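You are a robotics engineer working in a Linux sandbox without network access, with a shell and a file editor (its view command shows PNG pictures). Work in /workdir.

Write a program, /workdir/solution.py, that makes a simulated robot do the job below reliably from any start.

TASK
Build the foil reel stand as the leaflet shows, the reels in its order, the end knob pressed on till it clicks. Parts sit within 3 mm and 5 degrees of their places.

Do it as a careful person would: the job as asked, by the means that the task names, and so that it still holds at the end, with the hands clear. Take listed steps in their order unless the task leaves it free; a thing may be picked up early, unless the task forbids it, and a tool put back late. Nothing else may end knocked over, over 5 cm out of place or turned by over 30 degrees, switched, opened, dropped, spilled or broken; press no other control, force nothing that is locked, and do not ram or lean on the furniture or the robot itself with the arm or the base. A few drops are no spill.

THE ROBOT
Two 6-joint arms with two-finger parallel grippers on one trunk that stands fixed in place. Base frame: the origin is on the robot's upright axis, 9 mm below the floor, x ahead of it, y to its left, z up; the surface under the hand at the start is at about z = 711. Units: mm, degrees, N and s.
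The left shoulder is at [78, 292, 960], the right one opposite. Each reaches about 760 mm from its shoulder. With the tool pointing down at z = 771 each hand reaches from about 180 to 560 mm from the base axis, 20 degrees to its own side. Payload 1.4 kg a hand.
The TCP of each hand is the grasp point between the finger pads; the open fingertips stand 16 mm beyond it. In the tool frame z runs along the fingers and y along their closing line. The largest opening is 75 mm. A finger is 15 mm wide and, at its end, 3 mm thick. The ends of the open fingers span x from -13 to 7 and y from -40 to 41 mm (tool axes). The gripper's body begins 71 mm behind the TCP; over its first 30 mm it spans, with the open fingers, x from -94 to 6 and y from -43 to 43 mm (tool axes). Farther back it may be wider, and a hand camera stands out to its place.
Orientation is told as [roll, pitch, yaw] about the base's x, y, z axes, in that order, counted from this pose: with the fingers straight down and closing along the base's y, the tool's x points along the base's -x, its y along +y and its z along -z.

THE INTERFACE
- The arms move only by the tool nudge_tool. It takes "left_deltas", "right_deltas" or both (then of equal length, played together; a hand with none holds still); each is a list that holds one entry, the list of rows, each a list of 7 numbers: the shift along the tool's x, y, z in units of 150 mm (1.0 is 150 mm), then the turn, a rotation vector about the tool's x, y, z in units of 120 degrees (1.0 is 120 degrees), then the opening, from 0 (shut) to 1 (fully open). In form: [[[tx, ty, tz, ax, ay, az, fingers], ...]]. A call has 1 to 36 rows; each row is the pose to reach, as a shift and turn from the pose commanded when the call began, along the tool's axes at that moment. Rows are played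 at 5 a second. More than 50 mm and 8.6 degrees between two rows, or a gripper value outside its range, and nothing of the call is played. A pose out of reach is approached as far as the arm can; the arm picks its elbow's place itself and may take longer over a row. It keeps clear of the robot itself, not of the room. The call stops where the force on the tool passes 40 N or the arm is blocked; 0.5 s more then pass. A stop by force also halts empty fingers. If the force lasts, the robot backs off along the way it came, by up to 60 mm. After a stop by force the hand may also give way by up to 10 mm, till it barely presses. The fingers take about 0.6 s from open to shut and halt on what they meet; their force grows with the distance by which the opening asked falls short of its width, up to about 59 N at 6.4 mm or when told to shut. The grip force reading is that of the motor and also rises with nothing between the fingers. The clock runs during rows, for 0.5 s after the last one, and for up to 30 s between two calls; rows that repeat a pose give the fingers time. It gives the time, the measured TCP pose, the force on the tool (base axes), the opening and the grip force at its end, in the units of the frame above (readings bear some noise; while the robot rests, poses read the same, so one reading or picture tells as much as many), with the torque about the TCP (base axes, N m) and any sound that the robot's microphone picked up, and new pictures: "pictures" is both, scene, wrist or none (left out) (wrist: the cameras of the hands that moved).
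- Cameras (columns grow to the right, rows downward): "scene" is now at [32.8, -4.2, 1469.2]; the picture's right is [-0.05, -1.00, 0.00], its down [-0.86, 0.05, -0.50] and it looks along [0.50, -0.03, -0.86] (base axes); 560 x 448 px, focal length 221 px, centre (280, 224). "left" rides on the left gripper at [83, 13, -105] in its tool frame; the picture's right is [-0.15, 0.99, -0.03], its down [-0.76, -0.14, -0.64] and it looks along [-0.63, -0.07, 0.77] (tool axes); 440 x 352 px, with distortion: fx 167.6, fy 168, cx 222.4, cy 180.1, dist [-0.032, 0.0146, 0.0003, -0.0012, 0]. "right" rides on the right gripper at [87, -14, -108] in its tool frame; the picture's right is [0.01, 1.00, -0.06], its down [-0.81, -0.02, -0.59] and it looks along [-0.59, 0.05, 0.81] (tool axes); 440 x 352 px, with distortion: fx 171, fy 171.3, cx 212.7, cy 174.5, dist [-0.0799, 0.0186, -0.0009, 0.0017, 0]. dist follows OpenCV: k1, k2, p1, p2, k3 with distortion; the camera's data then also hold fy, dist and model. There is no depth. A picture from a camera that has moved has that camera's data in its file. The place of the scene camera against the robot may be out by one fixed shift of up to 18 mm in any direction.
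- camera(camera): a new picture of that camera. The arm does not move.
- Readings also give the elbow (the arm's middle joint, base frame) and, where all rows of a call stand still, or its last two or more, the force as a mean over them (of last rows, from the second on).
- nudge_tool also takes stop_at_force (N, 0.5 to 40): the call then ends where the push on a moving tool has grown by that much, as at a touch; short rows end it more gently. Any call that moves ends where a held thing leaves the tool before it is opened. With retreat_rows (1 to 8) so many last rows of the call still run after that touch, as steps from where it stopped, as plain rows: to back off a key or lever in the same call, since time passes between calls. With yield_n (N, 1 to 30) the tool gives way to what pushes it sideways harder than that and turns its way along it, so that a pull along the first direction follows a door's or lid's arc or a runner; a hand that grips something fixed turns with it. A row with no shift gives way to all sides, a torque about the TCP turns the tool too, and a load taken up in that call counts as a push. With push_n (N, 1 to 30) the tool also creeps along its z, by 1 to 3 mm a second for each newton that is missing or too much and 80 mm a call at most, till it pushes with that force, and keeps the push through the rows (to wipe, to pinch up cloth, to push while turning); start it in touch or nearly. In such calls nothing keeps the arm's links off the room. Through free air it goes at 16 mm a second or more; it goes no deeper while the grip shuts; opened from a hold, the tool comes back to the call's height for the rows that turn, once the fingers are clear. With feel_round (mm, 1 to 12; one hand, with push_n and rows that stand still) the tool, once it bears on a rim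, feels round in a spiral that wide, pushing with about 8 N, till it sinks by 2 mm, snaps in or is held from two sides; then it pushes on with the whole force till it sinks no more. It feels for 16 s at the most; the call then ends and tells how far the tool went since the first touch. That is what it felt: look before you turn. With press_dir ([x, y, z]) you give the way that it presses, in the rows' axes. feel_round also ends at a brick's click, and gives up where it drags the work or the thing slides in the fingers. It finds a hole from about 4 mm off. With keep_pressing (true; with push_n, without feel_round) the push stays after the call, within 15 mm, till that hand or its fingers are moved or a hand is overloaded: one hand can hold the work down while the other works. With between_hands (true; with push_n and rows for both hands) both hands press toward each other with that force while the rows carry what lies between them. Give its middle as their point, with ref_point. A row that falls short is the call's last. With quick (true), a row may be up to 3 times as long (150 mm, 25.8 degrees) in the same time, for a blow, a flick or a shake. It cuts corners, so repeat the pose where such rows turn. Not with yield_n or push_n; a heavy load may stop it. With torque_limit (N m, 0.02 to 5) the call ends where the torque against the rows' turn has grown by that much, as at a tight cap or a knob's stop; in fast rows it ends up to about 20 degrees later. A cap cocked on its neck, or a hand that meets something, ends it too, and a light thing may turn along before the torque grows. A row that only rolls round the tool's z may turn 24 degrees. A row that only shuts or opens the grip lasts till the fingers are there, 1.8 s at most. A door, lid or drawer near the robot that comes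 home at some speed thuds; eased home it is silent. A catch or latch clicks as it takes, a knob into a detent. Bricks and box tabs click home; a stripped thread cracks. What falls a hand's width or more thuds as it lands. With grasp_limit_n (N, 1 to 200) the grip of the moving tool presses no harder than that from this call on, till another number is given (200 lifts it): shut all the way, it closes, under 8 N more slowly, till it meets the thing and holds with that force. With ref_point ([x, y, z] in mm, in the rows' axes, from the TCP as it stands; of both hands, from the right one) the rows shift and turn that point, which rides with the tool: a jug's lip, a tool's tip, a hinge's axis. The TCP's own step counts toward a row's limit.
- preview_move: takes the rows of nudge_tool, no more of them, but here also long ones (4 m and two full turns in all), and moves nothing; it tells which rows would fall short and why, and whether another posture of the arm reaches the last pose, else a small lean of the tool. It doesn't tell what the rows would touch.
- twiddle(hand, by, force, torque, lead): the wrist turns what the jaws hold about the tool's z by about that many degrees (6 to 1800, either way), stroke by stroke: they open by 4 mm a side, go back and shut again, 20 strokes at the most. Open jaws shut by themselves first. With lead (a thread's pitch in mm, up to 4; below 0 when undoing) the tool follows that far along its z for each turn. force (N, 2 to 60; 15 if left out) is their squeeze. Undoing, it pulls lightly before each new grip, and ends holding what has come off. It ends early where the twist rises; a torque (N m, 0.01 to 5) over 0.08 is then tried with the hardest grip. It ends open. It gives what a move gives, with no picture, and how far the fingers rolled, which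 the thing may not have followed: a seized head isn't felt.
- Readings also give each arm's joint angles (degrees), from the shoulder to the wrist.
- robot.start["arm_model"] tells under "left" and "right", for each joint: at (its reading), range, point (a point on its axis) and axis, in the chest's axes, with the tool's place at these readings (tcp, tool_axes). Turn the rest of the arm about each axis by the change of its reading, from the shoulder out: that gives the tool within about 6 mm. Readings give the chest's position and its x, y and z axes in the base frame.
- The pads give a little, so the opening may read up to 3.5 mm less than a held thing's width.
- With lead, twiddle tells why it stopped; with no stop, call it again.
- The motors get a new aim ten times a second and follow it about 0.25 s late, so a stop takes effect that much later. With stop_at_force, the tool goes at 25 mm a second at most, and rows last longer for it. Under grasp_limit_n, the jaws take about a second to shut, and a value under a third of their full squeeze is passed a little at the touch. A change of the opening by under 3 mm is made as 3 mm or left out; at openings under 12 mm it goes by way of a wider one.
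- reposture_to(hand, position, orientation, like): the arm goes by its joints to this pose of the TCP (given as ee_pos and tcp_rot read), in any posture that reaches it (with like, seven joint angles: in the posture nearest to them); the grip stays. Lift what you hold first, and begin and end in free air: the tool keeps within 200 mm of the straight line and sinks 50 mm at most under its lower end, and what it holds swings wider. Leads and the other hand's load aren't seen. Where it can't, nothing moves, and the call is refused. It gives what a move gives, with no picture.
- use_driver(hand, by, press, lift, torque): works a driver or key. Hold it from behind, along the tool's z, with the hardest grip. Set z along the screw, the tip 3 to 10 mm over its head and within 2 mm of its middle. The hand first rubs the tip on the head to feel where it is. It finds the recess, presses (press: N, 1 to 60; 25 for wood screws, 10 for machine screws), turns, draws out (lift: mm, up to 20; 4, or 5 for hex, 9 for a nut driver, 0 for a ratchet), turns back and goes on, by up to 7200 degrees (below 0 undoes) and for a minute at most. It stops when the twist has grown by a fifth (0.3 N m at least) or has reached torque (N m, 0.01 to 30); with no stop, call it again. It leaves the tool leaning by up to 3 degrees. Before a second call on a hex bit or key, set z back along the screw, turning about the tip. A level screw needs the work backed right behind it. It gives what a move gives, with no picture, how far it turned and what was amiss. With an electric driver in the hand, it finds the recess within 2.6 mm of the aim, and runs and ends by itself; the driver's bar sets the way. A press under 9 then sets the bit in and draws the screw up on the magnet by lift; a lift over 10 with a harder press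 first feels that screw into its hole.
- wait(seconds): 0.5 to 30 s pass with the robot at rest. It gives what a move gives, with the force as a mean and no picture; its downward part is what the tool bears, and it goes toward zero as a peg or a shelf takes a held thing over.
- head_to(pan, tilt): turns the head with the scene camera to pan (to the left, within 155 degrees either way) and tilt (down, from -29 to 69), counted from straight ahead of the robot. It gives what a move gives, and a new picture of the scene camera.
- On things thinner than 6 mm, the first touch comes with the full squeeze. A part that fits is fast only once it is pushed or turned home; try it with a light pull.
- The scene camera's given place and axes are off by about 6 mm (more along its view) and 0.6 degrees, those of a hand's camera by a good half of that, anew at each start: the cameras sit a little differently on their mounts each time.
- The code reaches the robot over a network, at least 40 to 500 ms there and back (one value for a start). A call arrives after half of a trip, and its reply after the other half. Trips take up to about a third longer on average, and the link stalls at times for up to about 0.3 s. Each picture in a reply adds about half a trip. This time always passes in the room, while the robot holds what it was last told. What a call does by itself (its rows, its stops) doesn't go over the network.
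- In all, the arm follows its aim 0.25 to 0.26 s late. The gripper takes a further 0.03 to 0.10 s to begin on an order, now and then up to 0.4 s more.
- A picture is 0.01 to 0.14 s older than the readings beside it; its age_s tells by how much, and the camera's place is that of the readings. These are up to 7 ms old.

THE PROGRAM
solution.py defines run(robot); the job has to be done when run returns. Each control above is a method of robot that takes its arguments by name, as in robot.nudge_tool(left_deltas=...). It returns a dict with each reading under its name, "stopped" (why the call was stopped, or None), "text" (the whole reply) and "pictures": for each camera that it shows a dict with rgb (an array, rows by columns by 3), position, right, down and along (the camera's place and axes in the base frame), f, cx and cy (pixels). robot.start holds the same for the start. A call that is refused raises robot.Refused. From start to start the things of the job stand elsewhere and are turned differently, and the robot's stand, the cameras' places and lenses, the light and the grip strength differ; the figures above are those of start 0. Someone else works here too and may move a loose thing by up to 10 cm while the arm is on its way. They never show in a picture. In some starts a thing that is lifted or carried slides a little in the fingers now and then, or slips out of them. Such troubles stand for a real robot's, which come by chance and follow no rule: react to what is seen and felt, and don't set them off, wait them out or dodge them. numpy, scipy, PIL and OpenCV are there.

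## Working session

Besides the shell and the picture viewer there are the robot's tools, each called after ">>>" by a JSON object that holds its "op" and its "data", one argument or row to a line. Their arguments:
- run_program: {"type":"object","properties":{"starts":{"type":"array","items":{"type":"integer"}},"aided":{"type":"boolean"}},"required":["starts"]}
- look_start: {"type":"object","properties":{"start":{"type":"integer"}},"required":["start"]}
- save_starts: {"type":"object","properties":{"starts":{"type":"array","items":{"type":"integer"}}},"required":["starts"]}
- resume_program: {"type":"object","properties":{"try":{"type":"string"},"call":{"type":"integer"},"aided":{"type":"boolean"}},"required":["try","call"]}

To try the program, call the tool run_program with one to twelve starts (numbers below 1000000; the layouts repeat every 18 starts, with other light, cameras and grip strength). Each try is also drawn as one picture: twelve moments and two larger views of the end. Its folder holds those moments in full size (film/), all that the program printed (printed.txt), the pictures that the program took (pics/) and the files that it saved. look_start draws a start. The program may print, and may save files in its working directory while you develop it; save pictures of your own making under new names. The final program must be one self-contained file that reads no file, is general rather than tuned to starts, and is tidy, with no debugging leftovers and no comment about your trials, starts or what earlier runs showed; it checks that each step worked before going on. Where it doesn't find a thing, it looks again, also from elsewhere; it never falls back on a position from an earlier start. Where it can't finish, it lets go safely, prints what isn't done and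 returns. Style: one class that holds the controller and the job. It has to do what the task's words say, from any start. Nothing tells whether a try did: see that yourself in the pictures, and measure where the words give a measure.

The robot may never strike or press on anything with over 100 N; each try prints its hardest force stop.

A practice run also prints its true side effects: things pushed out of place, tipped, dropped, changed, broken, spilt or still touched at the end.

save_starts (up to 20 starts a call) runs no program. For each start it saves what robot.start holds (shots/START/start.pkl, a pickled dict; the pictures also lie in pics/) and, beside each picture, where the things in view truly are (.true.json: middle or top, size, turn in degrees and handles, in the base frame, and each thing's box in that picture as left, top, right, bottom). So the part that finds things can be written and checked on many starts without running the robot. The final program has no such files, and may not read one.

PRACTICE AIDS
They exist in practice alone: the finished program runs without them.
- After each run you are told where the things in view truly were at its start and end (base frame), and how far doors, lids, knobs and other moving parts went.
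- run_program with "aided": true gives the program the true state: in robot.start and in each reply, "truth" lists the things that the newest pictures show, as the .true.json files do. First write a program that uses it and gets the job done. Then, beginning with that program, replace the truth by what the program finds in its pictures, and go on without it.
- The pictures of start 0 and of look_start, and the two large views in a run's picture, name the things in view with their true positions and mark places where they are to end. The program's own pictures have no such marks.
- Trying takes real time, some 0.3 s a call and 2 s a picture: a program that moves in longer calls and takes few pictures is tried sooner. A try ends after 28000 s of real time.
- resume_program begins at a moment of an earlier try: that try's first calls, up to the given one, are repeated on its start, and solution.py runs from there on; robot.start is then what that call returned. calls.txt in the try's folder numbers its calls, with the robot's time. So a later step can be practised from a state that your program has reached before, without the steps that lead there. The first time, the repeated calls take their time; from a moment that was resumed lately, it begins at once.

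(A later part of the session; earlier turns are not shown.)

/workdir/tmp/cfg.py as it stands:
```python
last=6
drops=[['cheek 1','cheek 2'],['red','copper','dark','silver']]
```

```bash
cd /workdir && cat src/job.py
```

```text
# The joints are springs with friction. A joint trails its aim by LAG degrees, and by LAG_PER_LOAD more for each N m that it bears;
# it hangs DROOP beyond it. Its gear twists by the share GIVE of that, and the first one has PLAY.
# A short pulse of KICK times the lag just breaks it loose, and it comes to rest some JOG_SCATTER off.
TABLE = 711.0
STIFFNESS = np.radians([80.0, 80, 80, 10, 10, 10])
LAG = np.array([0.65, 0.69, 0.63, 1.25, 1.12, 0.95])
LAG_PER_LOAD = np.array([0.13, 0.13, 0.11, 0.35, 0.35, 0.35])
DROOP = np.array([0, 0.3, 0.12, 0.08, 0, 0])
GIVE = np.array([0.05, 0.05, 0.03, 0.075, 0.085, 0.075])
PLAY = 0.16
KICK = np.array([1.45, 1.4, 1.35, 1.3, 1.4, 1.25])
JOG_SCATTER = np.array([0.05, 0.14, 0.2, 0.06, 0.06, 0.08])
PULSE_GAIN, LONGEST_PULSE = 0.5, 0.5
SUBSETS = np.array([row for row in product((0, 1), repeat=6) if 0 < sum(row) <= 4])
PARK = (250, 450, 1000, 0, -10, 20)
HOME = (330, 200, 980, 0, -10, 0)
LIFTS = (0, 50, 110, 180)
ENTRY = 1.3 * Z  # The spindle enters the first hole this far above where it comes to rest.
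GLARE = 1.015  # The light cheeks make the row of reels look shorter by this factor.
SURVEY = ((340, 330, 920, 0, 5, 25), (470, 290, 900, 20, 10, -100), (390, 220, 890, -20, -10, -60),
          (340, 150, 930, -15, -15, 15), (450, 70, 910, 0, -30, -15), (350, 50, 890, 10, 5, -115))
SURVEY_SHIFTS = np.array([(0, 0, 0, 0, 0, 0), (20, -20, 15, 0, -8, 8), (-25, 30, 25, 0, 4, -8)])


def posture(hand, values):
    """Joint angles for a place and orientation that are given for the left hand."""
    x, y, z, roll, pitch, yaw = np.array(values) * SIDE[hand] ** np.array([0, 1, 0, 1, 0, 1])
    return joints_for(hand, pose((x, y, z), tool_axes(roll, pitch, yaw)))


def between(rows, marks, wanted):
    return np.stack([np.interp(wanted, marks, column) for column in np.transpose(rows)], 1)


def spread_out(corners, spacing=3.0):
    """Points along a path through joint space, from its start on, at most so many degrees apart."""
    length = np.r_[0, np.cumsum(norm(np.diff(corners, axis=0), axis=1) + 1e-6)]
    return between(corners, length, np.linspace(0, length[-1], int(length[-1] / spacing) + 2))


def strides(hand, path):
    """The length of each step of a path, as a share of the longest row."""
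    steps = change_to(forward(hand, path[:-1]), forward(hand, path[1:]))
    return np.maximum(norm(steps[:, :3], axis=1) / 48, norm(steps[:, 3:], axis=1) / 8.3) + 1e-6


def headings(path):
    """For each step of a path, whether each joint is on its way up (1), down (-1) or at rest (0)."""
    steps = np.diff(path, axis=0)
    result = np.zeros(steps.shape)
    for joint, column in enumerate(steps.T):
        run = np.cumsum(np.r_[0, np.diff(np.sign(column)) != 0])
        total = np.bincount(run, column)[run]
        result[:, joint] = np.sign(total) * (np.abs(total) > 0.25)
    return result


def aims_for(arm, q, heading):
    """The aims that hold the joints at q against their friction and the arm's burden; the first joint is kept out of its play."""
    points, axes, tool = chain(arm.hand, q)
    torque = (axes * np.cross(carry(tool, arm.burden_at)[..., None, :] - points, arm.burden)).sum(-1) / 1000
    heading = np.where(heading == 0, np.eye(6)[0] * np.copysign(0.6, arm.aim - arm.q), heading)
    return q - DROOP + heading * (arm.lag + LAG_PER_LOAD * np.abs(joint_load(arm.hand, q) + torque)) - torque / STIFFNESS * (1 + GIVE)


def straight(arm, tools):
    """Joint readings along straight lines from where the tool is through these poses."""
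    route, start = [], tool_of(arm)
    for goal in tools:
        change = change_to(start, goal)
        route += list(readings_for(arm, moved(start, np.outer(np.linspace(0, 1, int(norm(change) / 8) + 2)[1:], change))))
        start = goal
    if (route < LOW - 3).any() or (route > HIGH + 3).any():
        raise RuntimeError(f"the {arm.hand} arm doesn't reach that far")
    return route


def set_poses(items, frames):
    for item, frame in zip(items, frames):
        item.pose = frame


class Builder:
    """Controls both arms and builds the stand."""

    def __init__(self, robot):
        self.robot, self.things, self.marks, self.clicks, self.scale = robot, {}, None, 0, 0.98
        self.arms, self.stand, self.lost, self.steps, self.surveys, self.sited = {}, [], [], [], 0, False
        for hand in SIDE:
            q = read_joints(hand, robot.start)
            self.arms[hand] = SimpleNamespace(
                hand=hand, q=q, aim=q, seen_at=q, sure=False, burden=np.zeros(3), burden_at=np.zeros(3), lag=LAG, kick=KICK,
                opening=75.0, gap=75.0, held=None, eye=inverse(read_pose(hand, robot.start)) @ view_of(robot.start['pictures'][hand]).given)

    # Moving
    def read(self, reply):
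        self.reply = reply
        self.clicks += any(sound in reply['text'] for sound in ('click', 'snap'))
        for hand, arm in self.arms.items():
            q = read_joints(hand, reply)
            drive = arm.aim - q
            q[0] = q[0] - PLAY * np.sign(drive[0]) if abs(drive[0]) > 0.15 else np.clip(arm.q[0], q[0] - PLAY, q[0] + PLAY)
            arm.q, arm.gap = q - GIVE * drive, reply[hand + '_finger_gap']
            if arm.held:
                arm.held.pose = tool_of(arm) @ arm.grip
        for arm in self.arms.values():
            if arm.held and arm.gap < 3:
                item, arm.held, arm.burden = arm.held, None, 0 * Z
                raise self.missing(item)

    def play(self, aims, **options):
        """Plays rows of joint aims, by hand; tells whether they ran to their end."""
        aims = {hand: np.vstack([self.arms[hand].aim, np.clip(rows, LOW, HIGH)]) for hand, rows in aims.items()}
        marks = np.r_[0, np.cumsum(np.ceil(np.max([strides(hand, rows) for hand, rows in aims.items()], 0)))]
        for first in np.arange(0, marks[-1], 36):
            chunk = {hand: between(rows, marks, np.arange(first, min(first + 36, marks[-1]) + 1)) for hand, rows in aims.items()}
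            for hand, rows in chunk.items():
                steps = inverse(forward(hand, rows[0])) @ forward(hand, rows[1:])
                fingers = np.full(len(steps), self.arms[hand].opening / 75)
                options[hand + '_deltas'] = [np.c_[steps[:, :3, 3] / 150, turn_of(steps) / 120, fingers].tolist()]
                self.arms[hand].aim = rows[-1]
            reply = self.robot.nudge_tool(**options)
            short = reply['stopped'] or 'as far as the arm can' in reply['text']
            for hand, arm in self.arms.items() if short else ():
                arm.aim, arm.sure = read_joints(hand, reply) if reply['stopped'] else arm.aim, False
            self.read(reply)
            if short:
                return False
        return True

    def glide(self, routes, pace=0.85):
        """Follows routes of joint readings, by hand, aiming ahead by the joints' lag, which an empty hand's moves teach."""
        paths = {hand: spread_out([self.arms[hand].q, *route], 1.0) for hand, route in routes.items()}
        marks = {hand: np.r_[0, np.cumsum(strides(hand, path))] for hand, path in paths.items()}
        speeds = np.r_[0.6, np.ones(int(max(length[-1] for length in marks.values()) / pace)), 0.6, 0.25]
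        paths = {hand: between(path, marks[hand] / marks[hand][-1], np.r_[0, np.cumsum(speeds)] / speeds.sum()) for hand, path in paths.items()}
        if not self.play({hand: aims_for(self.arms[hand], path[1:], headings(path)) for hand, path in paths.items()}):
            return False
        for hand, path in paths.items():
            arm = self.arms[hand]
            taught = headings(path)[-1] * (np.abs(path[-1] - path[-4]) > 0.5) * (arm.sure and not arm.held)
            arm.lag = np.clip(arm.lag + 0.1 * taught * np.clip(path[-1] - arm.q, -0.5, 0.5), 0.6 * LAG, 1.5 * LAG)
        return True

    def settle(self, arm, goal, point=(0, 0, 0), tolerance=(1, 1, 1, 1, 1, 1), axes=None, tries=10):
        """Jogs single joints until the tool is at its goal, as measured at a point of the tool and along these axes."""
        for attempt in range(tries + 1):
            tool = tool_of(arm)
            weight = np.kron(np.eye(2), np.eye(3) if axes is None else axes[:3, :3].T) @ lever(tool[:3, :3] @ point) / np.array(tolerance)[:, None]
            error, slope = weight @ change_to(tool, goal), weight @ jacobian(arm.hand, arm.q)
            if norm(error) < 1.2 + 1.5 * (attempt / tries) ** 2 or attempt == tries:
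                return norm(error)
            slopes, size = slope * SUBSETS[:, None], (slope ** 2).sum(0)
            steps = np.linalg.solve(slopes.transpose(0, 2, 1) @ slopes + np.diag(0.03 * size), (error @ slopes)[..., None])[..., 0]
            steps = np.sign(steps) * np.clip(np.abs(steps), 0.08, 1.0) * SUBSETS
            step = steps[(((error - steps @ slope.T) ** 2).sum(1) + (SUBSETS * JOG_SCATTER ** 2 + 0.03 * steps ** 2) @ size).argmin()]
            before, short, rest = arm.q, np.abs(step) < LONGEST_PULSE, 0.6 * np.eye(6)[0]
            rows = before + step * [np.zeros(6), np.where(short, 1 / PULSE_GAIN, 1), np.ones(6)]
            if not self.play({arm.hand: aims_for(arm, rows, np.sign(step) * [rest, np.where(short, arm.kick, 1), np.where(short, rest, 1)])}):
                raise RuntimeError(f'the {arm.hand} arm was stopped')
            made = (arm.q - before) * np.sign(step)
            missing = np.where(made < 0.035, 0.08, np.clip(0.4 * (np.abs(step) - made), -0.1, 0.06))
            arm.kick = np.clip(0.95 * arm.kick + 0.05 * KICK + missing * short * (step != 0), 0.75 * KICK, 1.2 * KICK)

    def reposture(self, arm, q):
        """Goes to a posture by an absolute order, after which the arm's aim is known for sure."""
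        tool = forward(arm.hand, q)
        angles = Rotation.from_matrix(tool[:3, :3] @ DOWN).as_euler('xyz', degrees=True)
        reply = self.robot.reposture_to(hand=arm.hand, position=tool[:3, 3].tolist(), orientation=angles.tolist(), like=np.insert(q, 2, 0).tolist())
        arm.aim, arm.sure = q, True
        self.read(reply)

    def other(self, arm):
        return self.arms['left' if arm.hand == 'right' else 'right']

    def free_arms(self):
        return [arm for arm in self.arms.values() if arm.opening]

    def others(self, *items):
        return [item for item in self.things.values() if not any(item is own for own in items)]

    def room(self, arm, path):
        """How much room the arm has at each of these postures."""
        balls, other = arm_balls(arm, path), self.other(arm)
        return np.minimum(clearance(balls, self.others(arm.held)), balls_apart(balls, arm_balls(other, other.q[None])[0]) - 15)

    def travel(self, arm, goal):
        """Takes an arm to a posture by the simplest route that keeps clear of everything."""
        def lifted(q, height):
            tool = forward(arm.hand, q)
            back = unit((tool[:3, 3] - chain(arm.hand, q)[0][0]) * [1, 1, 0]) * max(0, height - 100) / 2
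            return np.clip(joints_for(arm.hand, pose(Z * height - back) @ tool), LOW + 4, HIGH - 4)

        if not arm.sure:
            self.reposture(arm, arm.q)
        best, route = -np.inf, None
        for via, up, down in sorted(product((0, 1), LIFTS, LIFTS), key=lambda choice: np.dot(choice, (250, 1, 1))):
            path = spread_out([arm.q, lifted(arm.q, up), *[posture(arm.hand, HOME)] * via, lifted(goal, down), goal], 2.0)
            room, count = self.room(arm, path), np.arange(len(path))
            spare = (room - np.minimum(25, np.minimum(room[0] + 1.5 * count, room[-1] + 1.5 * count[::-1]) - 2)).min()
            if spare > best and room[1:-1].min(initial=40) > min(5, room[0] - 1):
                best, route = spare, path
            if best >= 0:
                break
        if route is None:
            raise RuntimeError(f'the {arm.hand} arm has no clear way')
        if not self.glide({arm.hand: route[1:]}, 0.6 if arm.held else 0.85):
            raise RuntimeError(f'the {arm.hand} arm was stopped on its way')

    def slide(self, arm, tools, pace=0.25):
        """Moves the tool along straight lines through these poses."""
        if not self.glide({arm.hand: straight(arm, tools)}, pace):
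            raise RuntimeError(f'the {arm.hand} arm was stopped')

    def park(self, arm):
        if norm(arm.q - posture(arm.hand, PARK)) > 5:
            self.travel(arm, posture(arm.hand, PARK))

    def fingers(self, arm, opening, force=200):
        arm.opening = opening
        self.play({arm.hand: [aims_for(arm, arm.q, np.zeros(6))] * (7 if opening == 0 else 3)}, grasp_limit_n=force)

    # Seeing
    def hand_view(self, arm):
        """A new picture of a hand's camera, laid on the cloth's spots where they match."""
        view = view_of(self.robot.camera(camera=arm.hand)['pictures'][arm.hand])
        view.state, view.pose = SimpleNamespace(**vars(arm)), true_poses(arm, arm.errors)[1]
        for searches in [(9, 30)] if self.things else [(70,), (8,)]:
            view.spots = find_spots(view, 380)
            matches = (match_spots(view, self.marks, search) for search in searches)
            view.match = next((match for match in matches if match and match.share > 0.6), None)
            if view.match is None:
                break
            view.pose = view.match.pose
        return view

    def look(self, arm):
        """Takes a hand's picture and learns from it how the arm truly stands."""
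        view = self.hand_view(arm)
        kept = np.r_[np.ones(24), np.full(6, 0.8 * np.exp(-norm(arm.q - arm.seen_at) / 30))]
        outward = 0.3 * (stretch(arm.q) - stretch(arm.seen_at)) * np.cross(chain(arm.hand, arm.q)[1][1], Z)
        arm.errors, arm.seen_at = arm.errors * kept, arm.q
        arm.doubt = arm.doubt * np.outer(kept, kept) + np.diag((1 - kept ** 2) * ERROR_SPREAD ** 2)
        arm.doubt[12:15, 12:15] += np.outer(outward, outward)
        if view.match:
            _, camera, slope = true_poses(arm, arm.errors)
            surprise = change_to(camera, view.pose)
            spread = slope @ arm.doubt @ slope.T + 2 * inverse(view.match.firmness) + np.diag(VIEW_SPREAD ** 2)
            gain = arm.doubt @ slope.T @ inverse(spread * max(1, surprise @ np.linalg.solve(spread, surprise) / 25))
            arm.errors, arm.doubt = arm.errors + gain @ surprise, arm.doubt - gain @ slope @ arm.doubt
            view.surprise = surprise
        tool, view.pose, _ = true_poses(arm, arm.errors)
        if arm.held:
            arm.held.pose = tool @ arm.grip
        view.hands = [hand_of(other) for other in self.arms.values()]
        balance(view)
        return view

    def overview(self):
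        """A new picture of the scene camera."""
        view = view_of(self.robot.camera(camera='scene')['pictures']['scene'])
        view.pose, view.hands = self.scene.pose, [model(arm) for arm in self.arms.values() for model in (hand_of, limbs_of)]
        view.spots = find_spots(view, 900)
        balance(view)
        return view

    def survey(self):
        """Looks over the table with all cameras, maps the cloth's spots and measures both arms' errors; each time from elsewhere."""
< truncated lines 271-502 >
....5:
                self.slide(arm, [self.tools_for(arm, tilted(lean, 0, 1, -14))], 0.1)
                self.press_down(arm, frames[0], 2)
                if self.offset(item, frames[0])[2] < 6:
                    return self.add_to_stand(arm, frames[0])
            self.slide(arm, [raised(tool_of(arm), 30)])
        raise RuntimeError('a cheek does not go into its pocket')

    def set_reel(self, item, frames):
        """Lowers a reel beside its place and slides it there; the last one goes midway between its neighbours."""
        if item.kind == self.order[1]:
            frames = pose(X * np.mean([self.offset(self.things[name], frames[0])[0] for name in self.order[::2]])) @ frames
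        arm = self.fetch(item, self.stand[0].pose @ frames)
        self.bring(arm, frames[-1])
        entry = raised(frames[1], 2 * REEL_R * self.scale)
        self.slide(arm, [self.tools_for(arm, entry)])
        self.align(arm, entry, -Z * REEL_R, (0.6, 2, 2, 9, 0.7, 0.7))
        self.slide(arm, [self.tools_for(arm, frames[1])])
        self.slide(arm, [self.tools_for(arm, raised(frames[0], 3))], 0.1)
        self.align(arm, raised(frames[0], 2), 0 * Z, (0.6, 1.5, 2, 9, 1.5, 1.2), 6)
        self.slide(arm, [self.tools_for(arm, raised(frames[0], -2))], 0.1)
        self.add_to_stand(arm, frames[0])

    def hold_down(self, arm):
        """Presses the base onto the table with shut fingertips."""
        base = self.stand[0]
        cost, tool = bracing(arm, base, self.others())
        if not np.isfinite(cost):
            raise RuntimeError("the base can't be held down")
        spot = inverse(base.pose) @ tool
        self.fingers(arm, 0)
        self.travel(arm, readings_for(arm, base.pose @ pose(BRACE_WAY) @ spot))
        self.refit_stand([self.look(arm)])
        self.slide(arm, base.pose @ pose(np.array([0.75 * BRACE_WAY, 10 * Z, -2 * Z])) @ spot, 0.2)
        arm.burden_at = np.array([6, 0, 16])
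        self.bear(arm, 12 * Z)

    def thread(self, arm, frame):
        """Pushes the held spindle toward a pose in the stand's frame; once it is in the first hole, harder where it sticks."""
        weight, push, left, bias = arm.burden, 0, self.offset(arm.held, frame)[0], np.zeros(6)
        braced = tool_of(self.other(arm))
        for _ in range(40):
            entering = left > (SHAFT - 12) * self.scale
            wanted = pose(X * max(-4, left - (11 if entering else 13)) + ENTRY * entering) @ frame
            arm.burden = weight + push * self.stand[0].pose[:3, 0]
            self.slide(arm, [self.tools_for(arm, moved(wanted, bias))], 0.15)
            bias = (0.6 * bias - 0.4 * self.offset(arm.held, wanted)) * (0, 1, 1, 0, 1, 1)
            before, left = left, self.offset(arm.held, frame)[0]
            push = push + 2 if before - left < 3 else max(0, push - 2 * (before - left > 11))
            if push > (0 if entering else 8) or left < -2 or norm(change_to(braced, tool_of(self.other(arm)))[:2]) > 5:
                break
        self.bear(arm, weight)

    def set_spindle(self, item, frames):
        """One hand holds the stand down while the other threads the spindle, aiming a little elsewhere each time it sticks."""
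        arm = self.fetch(item, self.stand[0].pose @ frames)
        helper, length = self.other(arm), SHAFT * self.scale
        self.travel(arm, readings_for(arm, self.tools_for(arm, frames[-1])))
        views = [self.look(arm)] + self.observe([helper], carry(placed(item), -X * (SHAFT - 20)), self.stand[0].pose[:3, :3] @ (0.2, 1, -0.4))
        self.refit_stand(views)
        self.refit_held(arm, views)
        self.hold_down(helper)
        try:
            for aside in (0 * Z, 1.5 * Z, -2 * Z, 3 * Z, 2.5 * Y, -2.5 * Y):
                out = min(self.offset(item, frames[0])[0] + 12, length + 5)
                frame = frames[0] @ pose(axes=turn(np.degrees(np.cross(aside, X)) / length))
                start = pose(X * out + ENTRY * (out > length)) @ frame
                self.slide(arm, [self.tools_for(arm, start)], 0.15)
                if aside.any() and out > length:
                    self.refit_held(arm, [self.look(arm), self.look(helper)])
                self.align(arm, start, -X * SHAFT, (3, 0.7, 0.7, 9, 0.4, 0.4), 10 if out > length else 2)
                self.thread(arm, frame)
                self.refit_stand([self.look(helper)])
                if norm(self.offset(item, frames[0])[:3]) < 8:
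                    self.release(helper, self.stand[0].pose[:3, :3] @ BRACE_WAY)
                    return self.add_to_stand(arm, frames[0])
        finally:
            if arm.held:
                self.slide(arm, [self.tools_for(arm, frames[-1])], 0.15)
        raise RuntimeError('the spindle does not go through')

    def squeeze(self, arm, backer):
        """Presses both hands toward each other along the stand, harder and harder; tells whether there was a click."""
        def press(forces):
            aims = {hand: [] for hand in SIDE}
            for force, (one, sign) in product(forces, ((arm, -1), (backer, 1))):
                one.burden = sign * force * self.stand[0].pose[:3, 0]
                aims[one.hand].append(aims_for(one, starts[one.hand], np.zeros(6)))
                one.burden = 0 * Z
            return self.play(aims)

        clicks, starts = self.clicks, {one.hand: one.q for one in (arm, backer)}
        for hardest in range(2, 35, 2):
            if not press([hardest - 1, hardest]) or self.clicks > clicks:
                break
        if not self.reply['stopped']:
            press(np.linspace(hardest - 2, 0, 10))
        return self.clicks > clicks

    def set_knob(self, item, frames):
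        """One hand holds the spindle by its head while the other presses the knob on; a light pull then draws the head home."""
        arm, spindle = self.fetch(item, self.stand[0].pose @ frames), self.things['spindle']
        self.travel(arm, readings_for(arm, self.tools_for(arm, frames[-1])))
        backer = self.pinch_in_stand(spindle, [self.other(arm)])
        self.bring(arm, frames[-1])
        self.slide(arm, [self.tools_for(arm, frames[1])])
        for attempt, aside in enumerate((0 * Z, 0 * Z, 3 * Z, -3 * Z, 3 * Y, -3 * Y)):
            self.slide(arm, [self.tools_for(arm, pose(aside - 18 * X) @ frames[0])], 0.15)
            for depth, tries in ((-16, 10), (-9, 3)):
                self.align(arm, pose(aside + depth * X) @ frames[0], X * KNOB_HALF, (2, 0.7, 0.7, 9, 0.7, 0.7), tries)
            self.slide(arm, [self.tools_for(arm, frames[0])], 0.1)
            if self.offset(item, frames[0])[0] > -7.5 - attempt and self.squeeze(arm, backer):
                self.release(backer, leeway(spindle))
                self.bear(arm, 3.2 * self.stand[0].pose[:3, 0])
                return self.add_to_stand(arm, frames[0])
            self.slide(arm, [self.tools_for(arm, frames[1])], 0.15)
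        raise RuntimeError('the knob did not click')

    def gauge_reels(self, places):
        """How far each of some reels, given by name, lies from its place along the stand, as seen from above."""
        base = self.stand[0]
        for aside in (0.3, 0, 0.6):
            for view in self.observe(self.free_arms(), carry(base.pose, Z * (TROUGH_Z + REEL_R)), base.pose[:3, :3] @ (0, aside, -1)):
                self.refit_stand([view])
                middles = self.scale * np.clip(list(places.values()), -3 * REEL_HALF, 3 * REEL_HALF)
                axis = raised(base.pose, self.scale * (TROUGH_Z + 0.5))
                shifts = [gauge_reel(view, axis @ pose(X * x), self.scale, self.stand[1:3]) for x in middles]
                if None not in shifts:
                    found = (middles + shifts) * GLARE
                    set_poses([self.things[name] for name in places], axis @ pose(np.outer(found, X)))
                    return {name: x - self.scale * places[name] for name, x in zip(places, found)}
        raise RuntimeError("the reels can't be seen")

    def slide_reel(self, reel, distance):
        """Moves a reel along the stand, lifted just clear of what it rests on."""
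        arm, along = self.pinch_in_stand(reel, self.free_arms()), self.stand[0].pose[:3, 0]
        goal = pose(distance * along + 1.9 * Z) @ tool_of(arm)
        if abs(distance) > 3.5:
            self.slide(arm, [pose(-np.sign(distance) * along) @ goal], 0.06)
        self.settle(arm, goal, arm.grip[:3, 3], (0.4, 0.9, 0.7, 3, 2, 2), self.stand[0].pose)
        self.release(arm, leeway(reel))

    def space_reels(self, places, allowed):
        """Slides the reels that were jostled or dragged along back to these places, given by name from left to right."""
        for slack in (0, 0.2, 0.4, 0.6, 0.8, 1.0):
            errors = self.gauge_reels(places)
            if max(map(abs, errors.values())) < allowed + slack:
                return errors
            for sign in (-1, 1):
                for name in list(places)[::sign]:
                    if sign * errors[name] > allowed - 0.3:
                        self.slide_reel(self.things[name], -errors[name])
        raise RuntimeError('the reels do not stay in their places')

    def set_bar(self, item, frames):
        arm = self.fetch(item, self.stand[0].pose @ frames)
        for _ in range(3):
            self.bring(arm, frames[-1])
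            self.slide(arm, [self.tools_for(arm, frames[1])])
            self.align(arm, frames[1], 0 * Z, (0.6, 0.6, 2, 1.2, 0.7, 0.4))
            self.press_down(arm, frames[0], 3)
            if self.offset(item, frames[0])[2] < 5:
                return self.add_to_stand(arm, frames[0])
            self.slide(arm, [raised(tool_of(arm), 25)])
        raise RuntimeError('the top bar does not go onto the pegs')

    def set_down(self, arm, place):
        """Sets the held part down at a place outside the stand."""
        item = arm.held
        self.travel(arm, readings_for(arm, raised(place, 35) @ inverse(arm.grip)))
        self.refit_held(arm, [self.look(arm)])
        self.slide(arm, [raised(place, height) @ inverse(arm.grip) for height in (25, -4)], 0.15)
        self.release(arm, leeway(item))
        item.pose = place
        if not self.refit([item], [self.look(arm)], 3, 3, 0.2, 0, 0, 2):
            raise self.missing(item)

    def shift(self, item, place):
        self.set_down(self.fetch(item, approach(item, place)), place)

    def set_base(self):
        """Brings the base, green edge to the robot, to where both arms can build on it; the top bar makes way."""
        base, bar = self.things['base'], self.things['bar']
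        for arm in self.arms.values():
            if arm.held:
                self.set_down(arm, arm.held.origin)
        cost, site = choose_site(self.arms, self.things, self.steps, self.depth)
        free_cost, free_site = choose_site(self.arms, {name: item for name, item in self.things.items() if item is not bar}, self.steps, self.depth)
        if free_cost + 2 < cost:
            reserved = [thing('base', free_site @ pose(X * x), self.scale) for x in (0, -170)]
            _, place = staging_place(self.free_arms(), bar, free_site @ self.steps[-1][1], self.others() + reserved, self.depth)
            if place is not None:
                self.shift(bar, place)
                site = free_site
        if site is None:
            raise RuntimeError('there is no place at which the arms can build the stand')
        if not np.allclose(site, base.pose):
            self.shift(base, site)
        self.sited = True

    def read_leaflet(self):
        """The reels' order, read from close by."""
        leaflet, views = self.things['leaflet'], []
        sheet = placed(leaflet) @ SHEET
        for aside in (0, 0.5, -0.5):
            views += self.observe(list(self.arms.values()), carry(sheet, (50, 75, 0)), sheet[:3, :3] @ (aside, 0, -1))
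            self.refit([leaflet], views, 3, 3, 1, 0.5, 0.5, 1)
            order, margin = read_order(views, leaflet, self.others(leaflet))
            if margin > 0.35:
                return order
        raise RuntimeError("the leaflet can't be read")

    def prepare(self):
        self.find_all(self.survey())
        self.stand = [self.things['base']]
        for arm in self.arms.values():
            self.park(arm)
        self.order = self.read_leaflet()
        self.steps = seats(self.order, self.scale)

    def recover(self):
        """Frees the hands of all but a part that is being carried, and searches for what is lost."""
        for arm in self.arms.values():
            if not arm.held and not arm.opening:
                self.release(arm, 60 * Z)
        for arm in self.free_arms():
            self.park(arm)
        while self.lost:
            self.find_again(self.lost[-1])
            if self.lost.pop().kind == 'base' and len(self.stand) == 1:
                self.sited = False

    def persist(self, action, *arguments, attempts=5):
        """Does something, after each trouble again from how things then stand; tells whether it got done."""
        for attempt in range(attempts):
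            try:
                if attempt:
                    self.recover()
                action(*arguments)
                return True
            except (RuntimeError, ValueError, LookupError, self.robot.Refused) as trouble:
                print(f'Trouble: {trouble}')
        return False

    def set_part(self, item, frames):
        if not self.sited:
            self.set_base()
        if item.kind == self.order[1] and len(self.free_arms()) == 2:
            neighbours = {name: dict(self.steps)[name][0, 0, 3] / self.scale for name in self.order if name != item.kind}
            self.space_reels(neighbours, 1.8)
        getattr(self, 'set_reel' if item.kind in REELS else 'set_' + item.kind)(item, frames)

    def do_step(self, name, frames):
        if name in ('spindle', 'bar'):
            places = dict(zip(self.order, (np.arange(4) - 1.5) * REEL_PITCH))
            self.spaced = self.persist(self.space_reels, places, 1.4 if name == 'bar' else 2.0, attempts=2)
        return self.persist(self.set_part, self.things[name], frames)

    def withdraw(self):
        """Puts back what the hands still hold and takes them clear."""
        self.lost.clear()
        for arm in self.arms.values():
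            if arm.held:
                self.set_down(arm, arm.held.origin)
        self.recover()

    def run(self):
        built = self.persist(self.prepare) and self.persist(self.set_base) and all(self.do_step(*step) for step in self.steps)
        clear = self.persist(self.withdraw)
        if not built:
            print('Not done. Not fitted:', ', '.join(name for name, _ in self.steps[len(self.stand) - 1:]) or 'all parts')
        elif not self.spaced:
            print("Not done: the reels aren't evenly spaced.")
        if not clear:
            print("Not done: the hands couldn't be taken clear.")


def run(robot):
    Builder(robot).run()
```

```bash
cd /workdir && sed -n 268,505p src/job.py
```

```text
    def survey(self):
        """Looks over the table with all cameras, maps the cloth's spots and measures both arms' errors; each time from elsewhere."""
        shift = SURVEY_SHIFTS[self.surveys % len(SURVEY_SHIFTS)]
        self.things, self.surveys = {}, self.surveys + 1
        for arm in self.arms.values():
            arm.errors = ERROR_MEAN - TABLE * (np.arange(30) == 14)
        self.glide({hand: [posture(hand, PARK)] for hand in SIDE})
        for hand, arm in self.arms.items():
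            self.reposture(arm, posture(hand, PARK))
        scene = view_of(self.robot.head_to(pan=float(shift[5]), tilt=60)['pictures']['scene'])
        scene.pose[2, 3] -= TABLE
        scene.spots = find_spots(scene, 900)
        self.marks = on_level(scene.pose, scene.spots)[:, :2]
        scene.match = SimpleNamespace(spots=np.arange(len(self.marks)), marks=np.arange(len(self.marks)))
        views = []
        for stops in zip(SURVEY, SURVEY[::-1]):
            self.glide({hand: [posture(hand, stop + shift)] for hand, stop in zip(SIDE, stops)})
            views += [view for view in map(self.hand_view, self.arms.values()) if view.match]
        self.marks, found = survey_fit(scene, views, self.marks, TABLE)
        for hand, arm in self.arms.items():
            arm.errors, arm.doubt = found[hand]
        for view in views:
            view.state.errors = self.arms[view.state.hand].errors
            view.hands = [hand_of(view.state)]
        for view in [scene] + views:
            balance(view)
        self.scene, self.depth = scene, table_depth(self.marks)
        self.things['trunk'] = thing('trunk', pose(found['left'][0][12:15]))
        return [scene] + views

    def find_all(self, views):
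        for kind in ('leaflet', 'base', 'cheek rack', 'bar', 'reel rack', 'knob rack', 'spindle rack'):
            found = find_group(views, kind, self.others(), (self.depth > -25) | (kind == 'leaflet'), self.scale)
            if not found:
                raise RuntimeError(f'the {kind} was not found')
            self.things.update(found)
            self.scale = found['base'].scale if kind == 'base' else self.scale
            self.depth = table_depth(self.marks, self.others())

    def find_again(self, item):
        """Searches for a thing that is no longer where it was, at each place where its colour shows, from three sides."""
        group, views, before = self.stand if item is self.stand[0] else [item], [self.overview()], item.pose
        known, allowed = self.others(*group), self.depth > -25
        footprint = FOOTPRINTS.get(item.kind) or stands_out(MATERIALS[item.shape[0].material], 25, np.full(2, 0.5 * item.shape[0].radius))
        places = [frame[:3, 3] for _, frame in search(views, footprint, [other for other in known if alike(other, item)], allowed, 2)]
        for place in places[:1] + [before[:3, 3]] + places[1:]:
            for sight in (X - 2 * Z, Y - Z, -Y - Z):
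                views = views[:1] + views[1:][-2:] + self.observe(self.free_arms(), place * [1, 1, 0] + 25 * Z, sight)
                found = item.kind in FOOTPRINTS and find_group(views, item.kind, known, allowed, self.scale)
                if found:
                    return set_poses(group, [found[item.kind].pose @ inverse(before) @ member.pose for member in group])
            if item.kind != 'base' and find_loose(views, item, known, place):
                return
        raise RuntimeError(f'the {item.kind} was not found')

    def refit(self, items, views, *deviations, axes=None, drifts=()):
        """Corrects the pose of some things and tells whether they are there.

        It goes beyond these deviations, or starts from these drifts, only where that fits clearly better.
        """
        before = best = [item.pose for item in items]
        share, count = 0.47, 6
        for widening, drift in [(1, 0 * Z), (4, 0 * Z), *product([2], drifts)]:
            if share < 0.9:
                set_poses(items, pose(drift) @ before)
                fit = fit_things(views, items, self.others(*items), widening ** 2 * spread_of(*deviations, axes=axes))
                if fit.share > share + 0.08 and fit.count > count:
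                    best, share, count = [item.pose for item in items], fit.share, 0.7 * fit.count
        set_poses(items, best)
        return best is not before

    def missing(self, item):
        """Notes that a thing has to be searched for."""
        self.lost.append(item)
        return RuntimeError(f'the {item.kind} is not where it was')

    def refit_stand(self, views):
        """Corrects the stand's pose by its base and cheeks, or by the base alone if they lean."""
        before = np.array([item.pose for item in self.stand])
        if not any(self.refit(self.stand[:count], views, 2, 2, 0.2, 0.06, 0.06, 1, axes=before[0]) for count in (3, 1)):
            raise self.missing(self.stand[0])
        set_poses(self.stand, self.stand[0].pose @ inverse(before[0]) @ before)

    def refit_held(self, arm, views):
        """Corrects how a part sits in the fingers; if it has slid far down in them, the other hand looks at it from the side."""
        item, before, tool, helper = arm.held, arm.held.pose, tool_of(arm), self.other(arm)
        seen = self.refit([item], views, 1.5, 0.4, 2.0, 0.4, 1.5, 0.4, axes=tool, drifts=np.outer((-8, -16, -24), Z))
        if helper.opening and (not seen or norm(change_to(before, item.pose)[:3]) > 8 or arm.gap < 10):
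            side = np.sign((before[:3, 3] - (60, 300 * SIDE[helper.hand], 0)) @ tool[:3, 1])
            views = views + self.observe([helper], carry(before, item.shape[0].middle), side * tool[:3, 1] - 0.6 * Z)
            self.park(helper)
            if not self.refit([item], views, 2, 0.8, 2, 0.8, 2, 2, axes=tool, drifts=np.outer(range(-40, 0, 8), Z)):
                raise RuntimeError(f"the {item.kind} can't be made out in the fingers")
        arm.grip = inverse(tool) @ item.pose

    def observe(self, arms, target, sight):
        """Looks at a point, as nearly along a line of sight as one of these arms can."""
        options = [(cost, k, q) for k, arm in enumerate(arms) for cost, q in viewpoints(arm, target, unit(sight))]
        for _, k, q in sorted(options, key=lambda option: option[0]):
            if clearance(arm_balls(arms[k], q[None]), self.others())[0] > 22:
                if self.other(arms[k]).opening:
                    self.park(self.other(arms[k]))
                if self.room(arms[k], q[None])[0] < 22:
                    continue
                self.travel(arms[k], q)
                return [self.look(arms[k])]
        return []

    # Handling
    def pinch(self, item, hold):
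        """Closes the fingers on a part as planned; gives its pose in the tool's frame."""
        arm, handling = hold.arm, HANDLING[item.kind]
        if not np.isfinite(hold.cost):
            raise RuntimeError(f'no arm can take the {item.kind} to its place')
        if self.other(arm).opening:
            self.park(self.other(arm))
        arm.opening = min(75, hold.width + SPARE_OPENING)
        self.travel(arm, readings_for(arm, pose(leeway(item)) @ item.pose @ hold.first @ hold.grasp))
        views = [self.look(arm)]
        if any(item is part for part in self.stand):
            self.refit_stand(views)
        elif not self.refit([item], views, 1.2, 1.2, 0.3, 0, 0, 1, axes=pose()):
            raise self.missing(item)
        tool = item.pose @ hold.first @ hold.grasp
        self.slide(arm, [pose(0.75 * leeway(item)) @ tool, tool])
        self.settle(arm, tool, tolerance=(0.8, 0.8, 1.1, 1.2, 1.2, 1))
        self.fingers(arm, 0, handling.force)
        if abs(arm.gap + 1 - hold.width) > 4:
            raise RuntimeError(f'the fingers missed the {item.kind}')
        return pinched(inverse(tool_of(arm)) @ item.pose @ hold.first, inverse(hold.grasp)) @ inverse(hold.last)

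    def pinch_in_stand(self, item, arms):
        """Closes one of these hands on a part of the stand; gives that arm."""
        hold = best_hold(arms, item, item.pose, item.pose[None], self.others())
        hold.arm.grip = self.pinch(item, hold)
        hold.arm.burden_at = hold.arm.grip[:3, 3]
        return hold.arm

    def fetch(self, item, frames):
        """Lifts a part, held so that it can be brought to these frames; gives the arm that holds it."""
        for arm in self.arms.values():
            if arm.held is item:
                return arm
        arms = fit_for(item, self.free_arms())
        hold = best_hold(arms, item, item.pose, frames, self.others())
        if hold.cost > (4 if item.kind in ('base', 'bar') else 12):
            cost, place = staging_place(self.free_arms(), item, frames, self.others(), self.depth)
            if cost < hold.cost:
                self.shift(item, place)
                hold = best_hold(arms, item, item.pose, frames, self.others())
        arm, handling = hold.arm, HANDLING[item.kind]
        arm.grip, arm.held = self.pinch(item, hold), item
        item.origin = tool_of(arm) @ arm.grip
        arm.burden, arm.burden_at = -Z * handling.weight, carry(arm.grip, item.shape[0].middle * self.scale)
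        self.slide(arm, [raised(tool_of(arm), handling.lift)])
        return arm

    def tools_for(self, arm, frames):
        """The tool poses at which the held part has these poses in the stand's frame."""
        return self.stand[0].pose @ frames @ inverse(arm.grip)

    def align(self, arm, frame, point, tolerance, tries=10):
        """Settles the held part at a pose in the stand's frame, as measured at a point of the part."""
        return self.settle(arm, self.tools_for(arm, frame), carry(arm.grip, point * self.scale), tolerance, self.stand[0].pose, tries)

    def offset(self, item, frame):
        """How far a part lies from a pose in the stand's frame."""
        return change_to(frame, inverse(self.stand[0].pose) @ item.pose)

    def bear(self, arm, burden):
        """Stays in place while the force on the hand changes to this one."""
        start, aims = arm.q, []
        for arm.burden in np.linspace(arm.burden, burden, int(norm(burden - arm.burden) / 2) + 3)[1:]:
            aims.append(aims_for(arm, start, np.zeros(6)))
        self.play({arm.hand: aims})

    def release(self, arm, way):
        """Opens the fingers and draws the hand away."""
        if norm(arm.burden) > 3:
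            self.bear(arm, 0 * Z)
        arm.held, arm.burden = None, 0 * Z
        self.fingers(arm, min(75, arm.gap + min(SPARE_OPENING, arm.gap + 3)))
        self.slide(arm, [pose(way) @ tool_of(arm)])

    # The job
    def press_down(self, arm, frame, force):
        """Lowers the held part to a pose in the stand's frame, pressing with about this force if it gets there."""
        self.slide(arm, [self.tools_for(arm, frame)], 0.15)
        weight, arm.burden = arm.burden, arm.burden + force * Z
        self.play({arm.hand: [aims_for(arm, arm.q, np.eye(6)[1])] * 2})
        arm.burden = weight

    def add_to_stand(self, arm, frame):
        """Lets go of a part that is in its seat and checks how it sits, if need be from the front too."""
        item = arm.held
        self.release(arm, leeway(item))
        views = [self.look(arm)]
        for sight in ((0.4, 1, -0.9), (-0.4, 1, -0.9), None):
            item.pose = self.stand[0].pose @ frame
            self.refit_stand(views[-1:])
            item.pose = self.stand[0].pose @ frame
            if item.kind in ('spindle', 'knob'):
                seen = self.refit([item], views, 1.5, 0.3, 0.3, 0, 0.1, 0.1, axes=item.pose)
            else:
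                seen = self.refit([item], views, 1, 0.5, 0.7, 0.5, 0.7, 0.7, axes=item.pose, drifts=np.outer((7, 14), Z))
            if seen and (np.abs(self.offset(item, frame)) < (10, 4, 4, 5, 5, 6)).all():
                return self.stand.append(item)
            if sight:
                views += self.observe(self.free_arms(), item.pose[:3, 3], self.stand[0].pose[:3, :3] @ sight)
        raise RuntimeError(f'the {item.kind} does not sit right') if seen else self.missing(item)

    def bring(self, arm, frame):
        """Carries the held part to a pose in the stand's frame and takes a look at both."""
        self.travel(arm, readings_for(arm, self.tools_for(arm, frame)))
        views = [self.look(arm)]
        self.refit_held(arm, views)
        self.refit_stand(views)
        return views

    def set_cheek(self, item, frames):
        """Dips one corner of the tenon into the pocket, draws it into the pocket's corner and rights the cheek."""
        def tilted(lean, share, ahead, height):
            inward = np.array([-np.sign(mouth[0, 3]), lean, 0])
            corner = (inward * (CHEEK_A, TENON_B, 0) - Z * TENON) * self.scale
            tilt = turn(share * np.cross(Z, inward * (10, 6, 0)))
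            return pose(inward * (0.7, 1, 0) * ahead + Z * height) @ mouth @ pose(corner, tilt) @ pose(-corner)

        arm, mouth = self.fetch(item, self.stand[0].pose @ frames), raised(frames[0], TENON * self.scale)
        for lean in 2 * sorted((1, -1), key=lambda lean: strain(arm, self.tools_for(arm, tilted(lean, 1, 0, 0)))):
            self.bring(arm, tilted(lean, 1, -5, 36))
            self.slide(arm, [self.tools_for(arm, tilted(lean, 1, -2.5, 4))], 0.2)
            self.align(arm, tilted(lean, 1, -2.5, 4), -Z * TENON, (0.8, 0.8, 2, 1.2, 1.2, 0.7))
            self.slide(arm, [self.tools_for(arm, tilted(lean, *stage)) for stage in ((1, -2.5, -2.5), (1, 6, -4), (0.5, 4, -10))], 0.06)
            if self.offset(item, tilted(lean, 0.5, 0, 0))[2] < -3.5:
                self.slide(arm, [self.tools_for(arm, tilted(lean, 0, 1, -14))], 0.1)
                self.press_down(arm, frames[0], 2)
                if self.offset(item, frames[0])[2] < 6:
```

```bash
cd /workdir && cat tmp/dev.py; cat sm; cat lg
```

```text
import pickle, os, sys, traceback, functools, time as _time
np.set_printoptions(precision=1,suppress=True,linewidth=200)
REC=[]; TRUTH={}; LOG=open('log.txt','w'); DEPTH=[0]
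def log(*a): print(' '*DEPTH[0],*a,file=LOG,flush=True)
class Count:
    def __init__(s,r,n): s.r=r; s.n=n; s.start=r.start; s.Refused=r.Refused
    def __getattr__(s,k):
        def f(**o):
            s.n+=1; r=getattr(s.r,k)(**o)
            odd=[l for l in r['text'].split('\n') if l and not l.startswith(('time','stops so far','stopped in','taken','left_','right_','left joints','right joints','chest','head','pics','pict'))]
            if odd or r.get('stopped'): log('!!',s.n,k,r.get('stopped'),odd)
            if k=='camera' and r.get('truth'): TRUTH[s.n]=r['truth']
            return r
        return f
def overlay(v,items,sc=2):
    im=cv2.resize(np.clip(v.rgb,0,255).astype(np.uint8),None,fx=sc,fy=sc,interpolation=cv2.INTER_CUBIC); eye=v.pose[:3,3]
    for it in items:
        P,_=edge_points(it,eye,max(1,2*norm(it.pose[:3,3]-eye)/v.focal[0])); d,_,_=cast(items+v.hands,eye,unit(P-eye))
        p=project(v,P[d>norm(P-eye,axis=1)-2]); p=p[in_picture(v,p)]
        for x,y in ((p+.5)*sc).astype(int): im[y,x]=(0,255,255)
    return im[::-1,::-1,::-1] if v.state else im[...,::-1]
_ro=read_order
def read_order(*a):
    r=_ro(*a); log('order',r); return r
FITS=[]; LAST=[None]; _ft=fit_things
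def fit_things(*a):
    r=_ft(*a); FITS.append('%.2f/%d'%(r.share,r.count)); return r
_print=print
def print(*a,**k):
    if 'file' not in k: log('PRINT',*a,[(f.name,f.lineno) for f in traceback.extract_tb(sys.exc_info()[2])][-3:])
    else: _print(*a,**k)
def dump(v,T): pickle.dump((SimpleNamespace(**{k:(x.astype(np.uint8) if k=='rgb' else x) for k,x in vars(v).items() if k not in('even','opponent','likeness')}),T),open(f'v{v.n}.pkl','wb'))
class Dev(Builder):
    def checkpoint(s,name,**more):
        d={k:v for k,v in vars(s).items() if k not in('robot','reply')}; d['calls']=s.robot.n; d.update(more)
        pickle.dump(d,open(f'ck_{s.robot.n}.pkl','wb')); log('== CK',s.robot.n,name,'t',s.reply['time'] if hasattr(s,'reply') else '')
    def look(s,arm):
        v=super().look(arm); v.n=s.robot.n
        if s.lost: dump(v,s.things)
        if not v.match or norm(v.surprise[:3])>2.5: log(v.n,'look',arm.hand,len(v.spots),v.match and v.surprise)
        return v
    def refit(s,items,views,*d,**k):
        p0=items[0].pose; FITS.clear(); f=super().refit(items,views,*d,**k)
        log(s.robot.n,'fit',items[0].kind,*FITS,np.kron(np.eye(2),(k.get('axes') if k.get('axes') is not None else items[0].pose)[:3,:3].T)@change_to(p0,items[0].pose) if f else None)
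        for v in views:
            if hasattr(v,'n'): dump(v,s.things)
        return f
    def overview(s):
        v=super().overview(); v.n=s.robot.n; dump(v,s.things); return v
    def settle(s,arm,goal,*a,**k):
        n=s.robot.n; e0=change_to(tool_of(arm),goal); r=super().settle(arm,goal,*a,**k); log(s.robot.n,'settle',e0,s.robot.n-n,'->%.1f'%r); return r
    def slide(s,arm,tools,*a,**k):
        r=super().slide(arm,tools,*a,**k); e=change_to(tools[-1],tool_of(arm))
        if norm(e)>3: log(s.robot.n,'slide',np.kron(np.eye(2),s.stand[0].pose[:3,:3].T)@e)
        return r
    def fingers(s,arm,o,*a,**k):
        t=tool_of(arm); r=super().fingers(arm,o,*a,**k); log(s.robot.n,'fingers',arm.hand,o,arm.gap,s.reply[arm.hand+'_gripper_force'],change_to(t,tool_of(arm))[:3]); return r
    def offset(s,item,f):
        r=super().offset(item,f); log(s.robot.n,'offset',item.kind,r); return r
    def read(s,r):
        super().read(r); REC.append({h:(np.array(a.aim),a.q,a.sure,r[h+'_force'],r[h+'_ft_torque'],a.held and a.held.kind) for h,a in s.arms.items()}|{'n':s.robot.n})
    def do_step(s,name,frames):
        k=[n for n,_ in s.steps].index(name)+1
        if k<len(s.stand): return True
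        s.checkpoint(name)
        if k>CFG['last']: raise StopAsyncIteration
        return super().do_step(name,frames)
    def prepare(s):
        if not s.steps: super().prepare(); log(s.order,round(s.scale,3)); s.checkpoint('base')
        if CFG['code']: c=CFG['code']; CFG['code']=None; exec(c,dict(globals(),b=s))
    def set_base(s):
        if not s.sited: super().set_base()
    def recover(s):
        log(s.robot.n,'recover'); s.checkpoint('recover'); return super().recover()
    def refit_held(s,arm,views):
        p=arm.held.pose; super().refit_held(arm,views); c=change_to(p,arm.held.pose)
        if norm(c)>3.5: log(s.robot.n,'SLID',arm.held.kind,c)
    def bear(s,arm,f):
        t=tool_of(arm); f0=arm.burden; super().bear(arm,f); R=s.stand[0].pose[:3,:3]; log(s.robot.n,'bear',arm.hand,f0@R,f@R,change_to(t,tool_of(arm))[:3]@R)
    def gauge_reels(s,p):
        r=super().gauge_reels(p); log(s.robot.n,'gauge',np.array(list(r.values()))); return r
    def find_again(s,item):
        p=item.pose
        try: super().find_again(item)
        finally:
            c=carry(placed(item),{'cheek':40*Z,'spindle':-78*X,'base':15*Z}.get(item.kind,0*Z)); T=[t for t in (TRUTH[max(TRUTH)] if TRUTH else []) if item.kind in t['name']]
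            log(s.robot.n,'found',item.kind,c,'tilt %.0f'%np.degrees(np.arccos(item.pose[2,2])),[(t['centre'],t['tilt']) for t in sorted(T,key=lambda t:norm(t['centre'][:2]-c[:2]))[:1]])
    def glide(s,routes,pace=0.85):
        arm=s.arms[list(routes)[0]]; name=[k for k,t in s.things.items() if t is arm.held]
        if name and name[0] in DROPS and pace==0.6:
            DROPS.remove(name[0]); r=routes[arm.hand]; super().glide({arm.hand:r[:max(1,int(len(r)*RNG[0].uniform(0,.8)))]},pace)
            log(s.robot.n,'PRINT drop',name[0],arm.held.pose[:3,3]); s.fingers(arm,min(75,arm.gap+10)); s.fingers(arm,0)
        return super().glide(routes,pace)
DROPS=[]; RNG=[]
CFG={'drops':[],'ck':None,'last':99,'code':None}
def run(robot):
    exec(open('/workdir/tmp/cfg.py').read(),CFG)
    RNG.append(np.random.default_rng(int(robot.start['pictures']['scene']['rgb'].sum()) if 'scene' in robot.start['pictures'] else 0)); DROPS.extend(RNG[0].choice(c) for c in CFG['drops'])
    try:
        if CFG['ck'] and '*' in CFG['ck']:
            import glob
            def far(p):
                A=pickle.load(open(p,'rb'))['arms']; return sum(norm(A[h].q-read_joints(h,robot.start)) for h in SIDE)
            CFG['ck']=min(glob.glob(CFG['ck']),key=far); log(CFG['ck'])
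        if CFG['ck']:
            b=Dev.__new__(Dev); vars(b).update(pickle.load(open(CFG['ck'],'rb'))); b.robot=Count(robot,b.calls); b.reply=robot.start
            for t in b.things.values(): t.shape=shape_of(t.kind)
            b.steps=seats(b.order,b.scale)
            if b.lost: b.persist(b.recover)
        else: b=Dev(Count(robot,0))
        b.run()
    except StopAsyncIteration: pass
    except Exception:
        log('EXC',[(f.name,f.lineno) for f in traceback.extract_tb(sys.exc_info()[2])][-4:],repr(sys.exc_info()[1]))
    if robot.start.get('truth'): b.robot.camera(camera='scene')
    pickle.dump(REC,open('rec.pkl','wb')); pickle.dump(TRUTH,open('truth.pkl','wb'))
#!/bin/bash
# summary of a batch
cd /workdir; for d in runs/$1_*; do echo "$d: $(grep '== CK' $d/log.txt | grep -v recover | awk '{printf "%s%s ",substr($4,1,2),$3}')"; grep -E "PRINT|SLID|EXC|found|!!|fit.*None${2:+|$2}" $d/log.txt | grep -v "heard: snap" | sed 's/  */ /g; s/-0\. /0 /g; s/\. / /g; s/\[ /[/' | tr -d "'" | cut -c1-170 | head -${3:-9}; done
#!/bin/bash
cd /workdir; d=$(ls -d runs/*${1:+_start$1} | sort | tail -1); echo $d; tail -n ${2:-200} $d/log.txt | sed 's/  */ /g; s/-0\. /0 /g; s/\. / /g; s/\[ /[/'
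```

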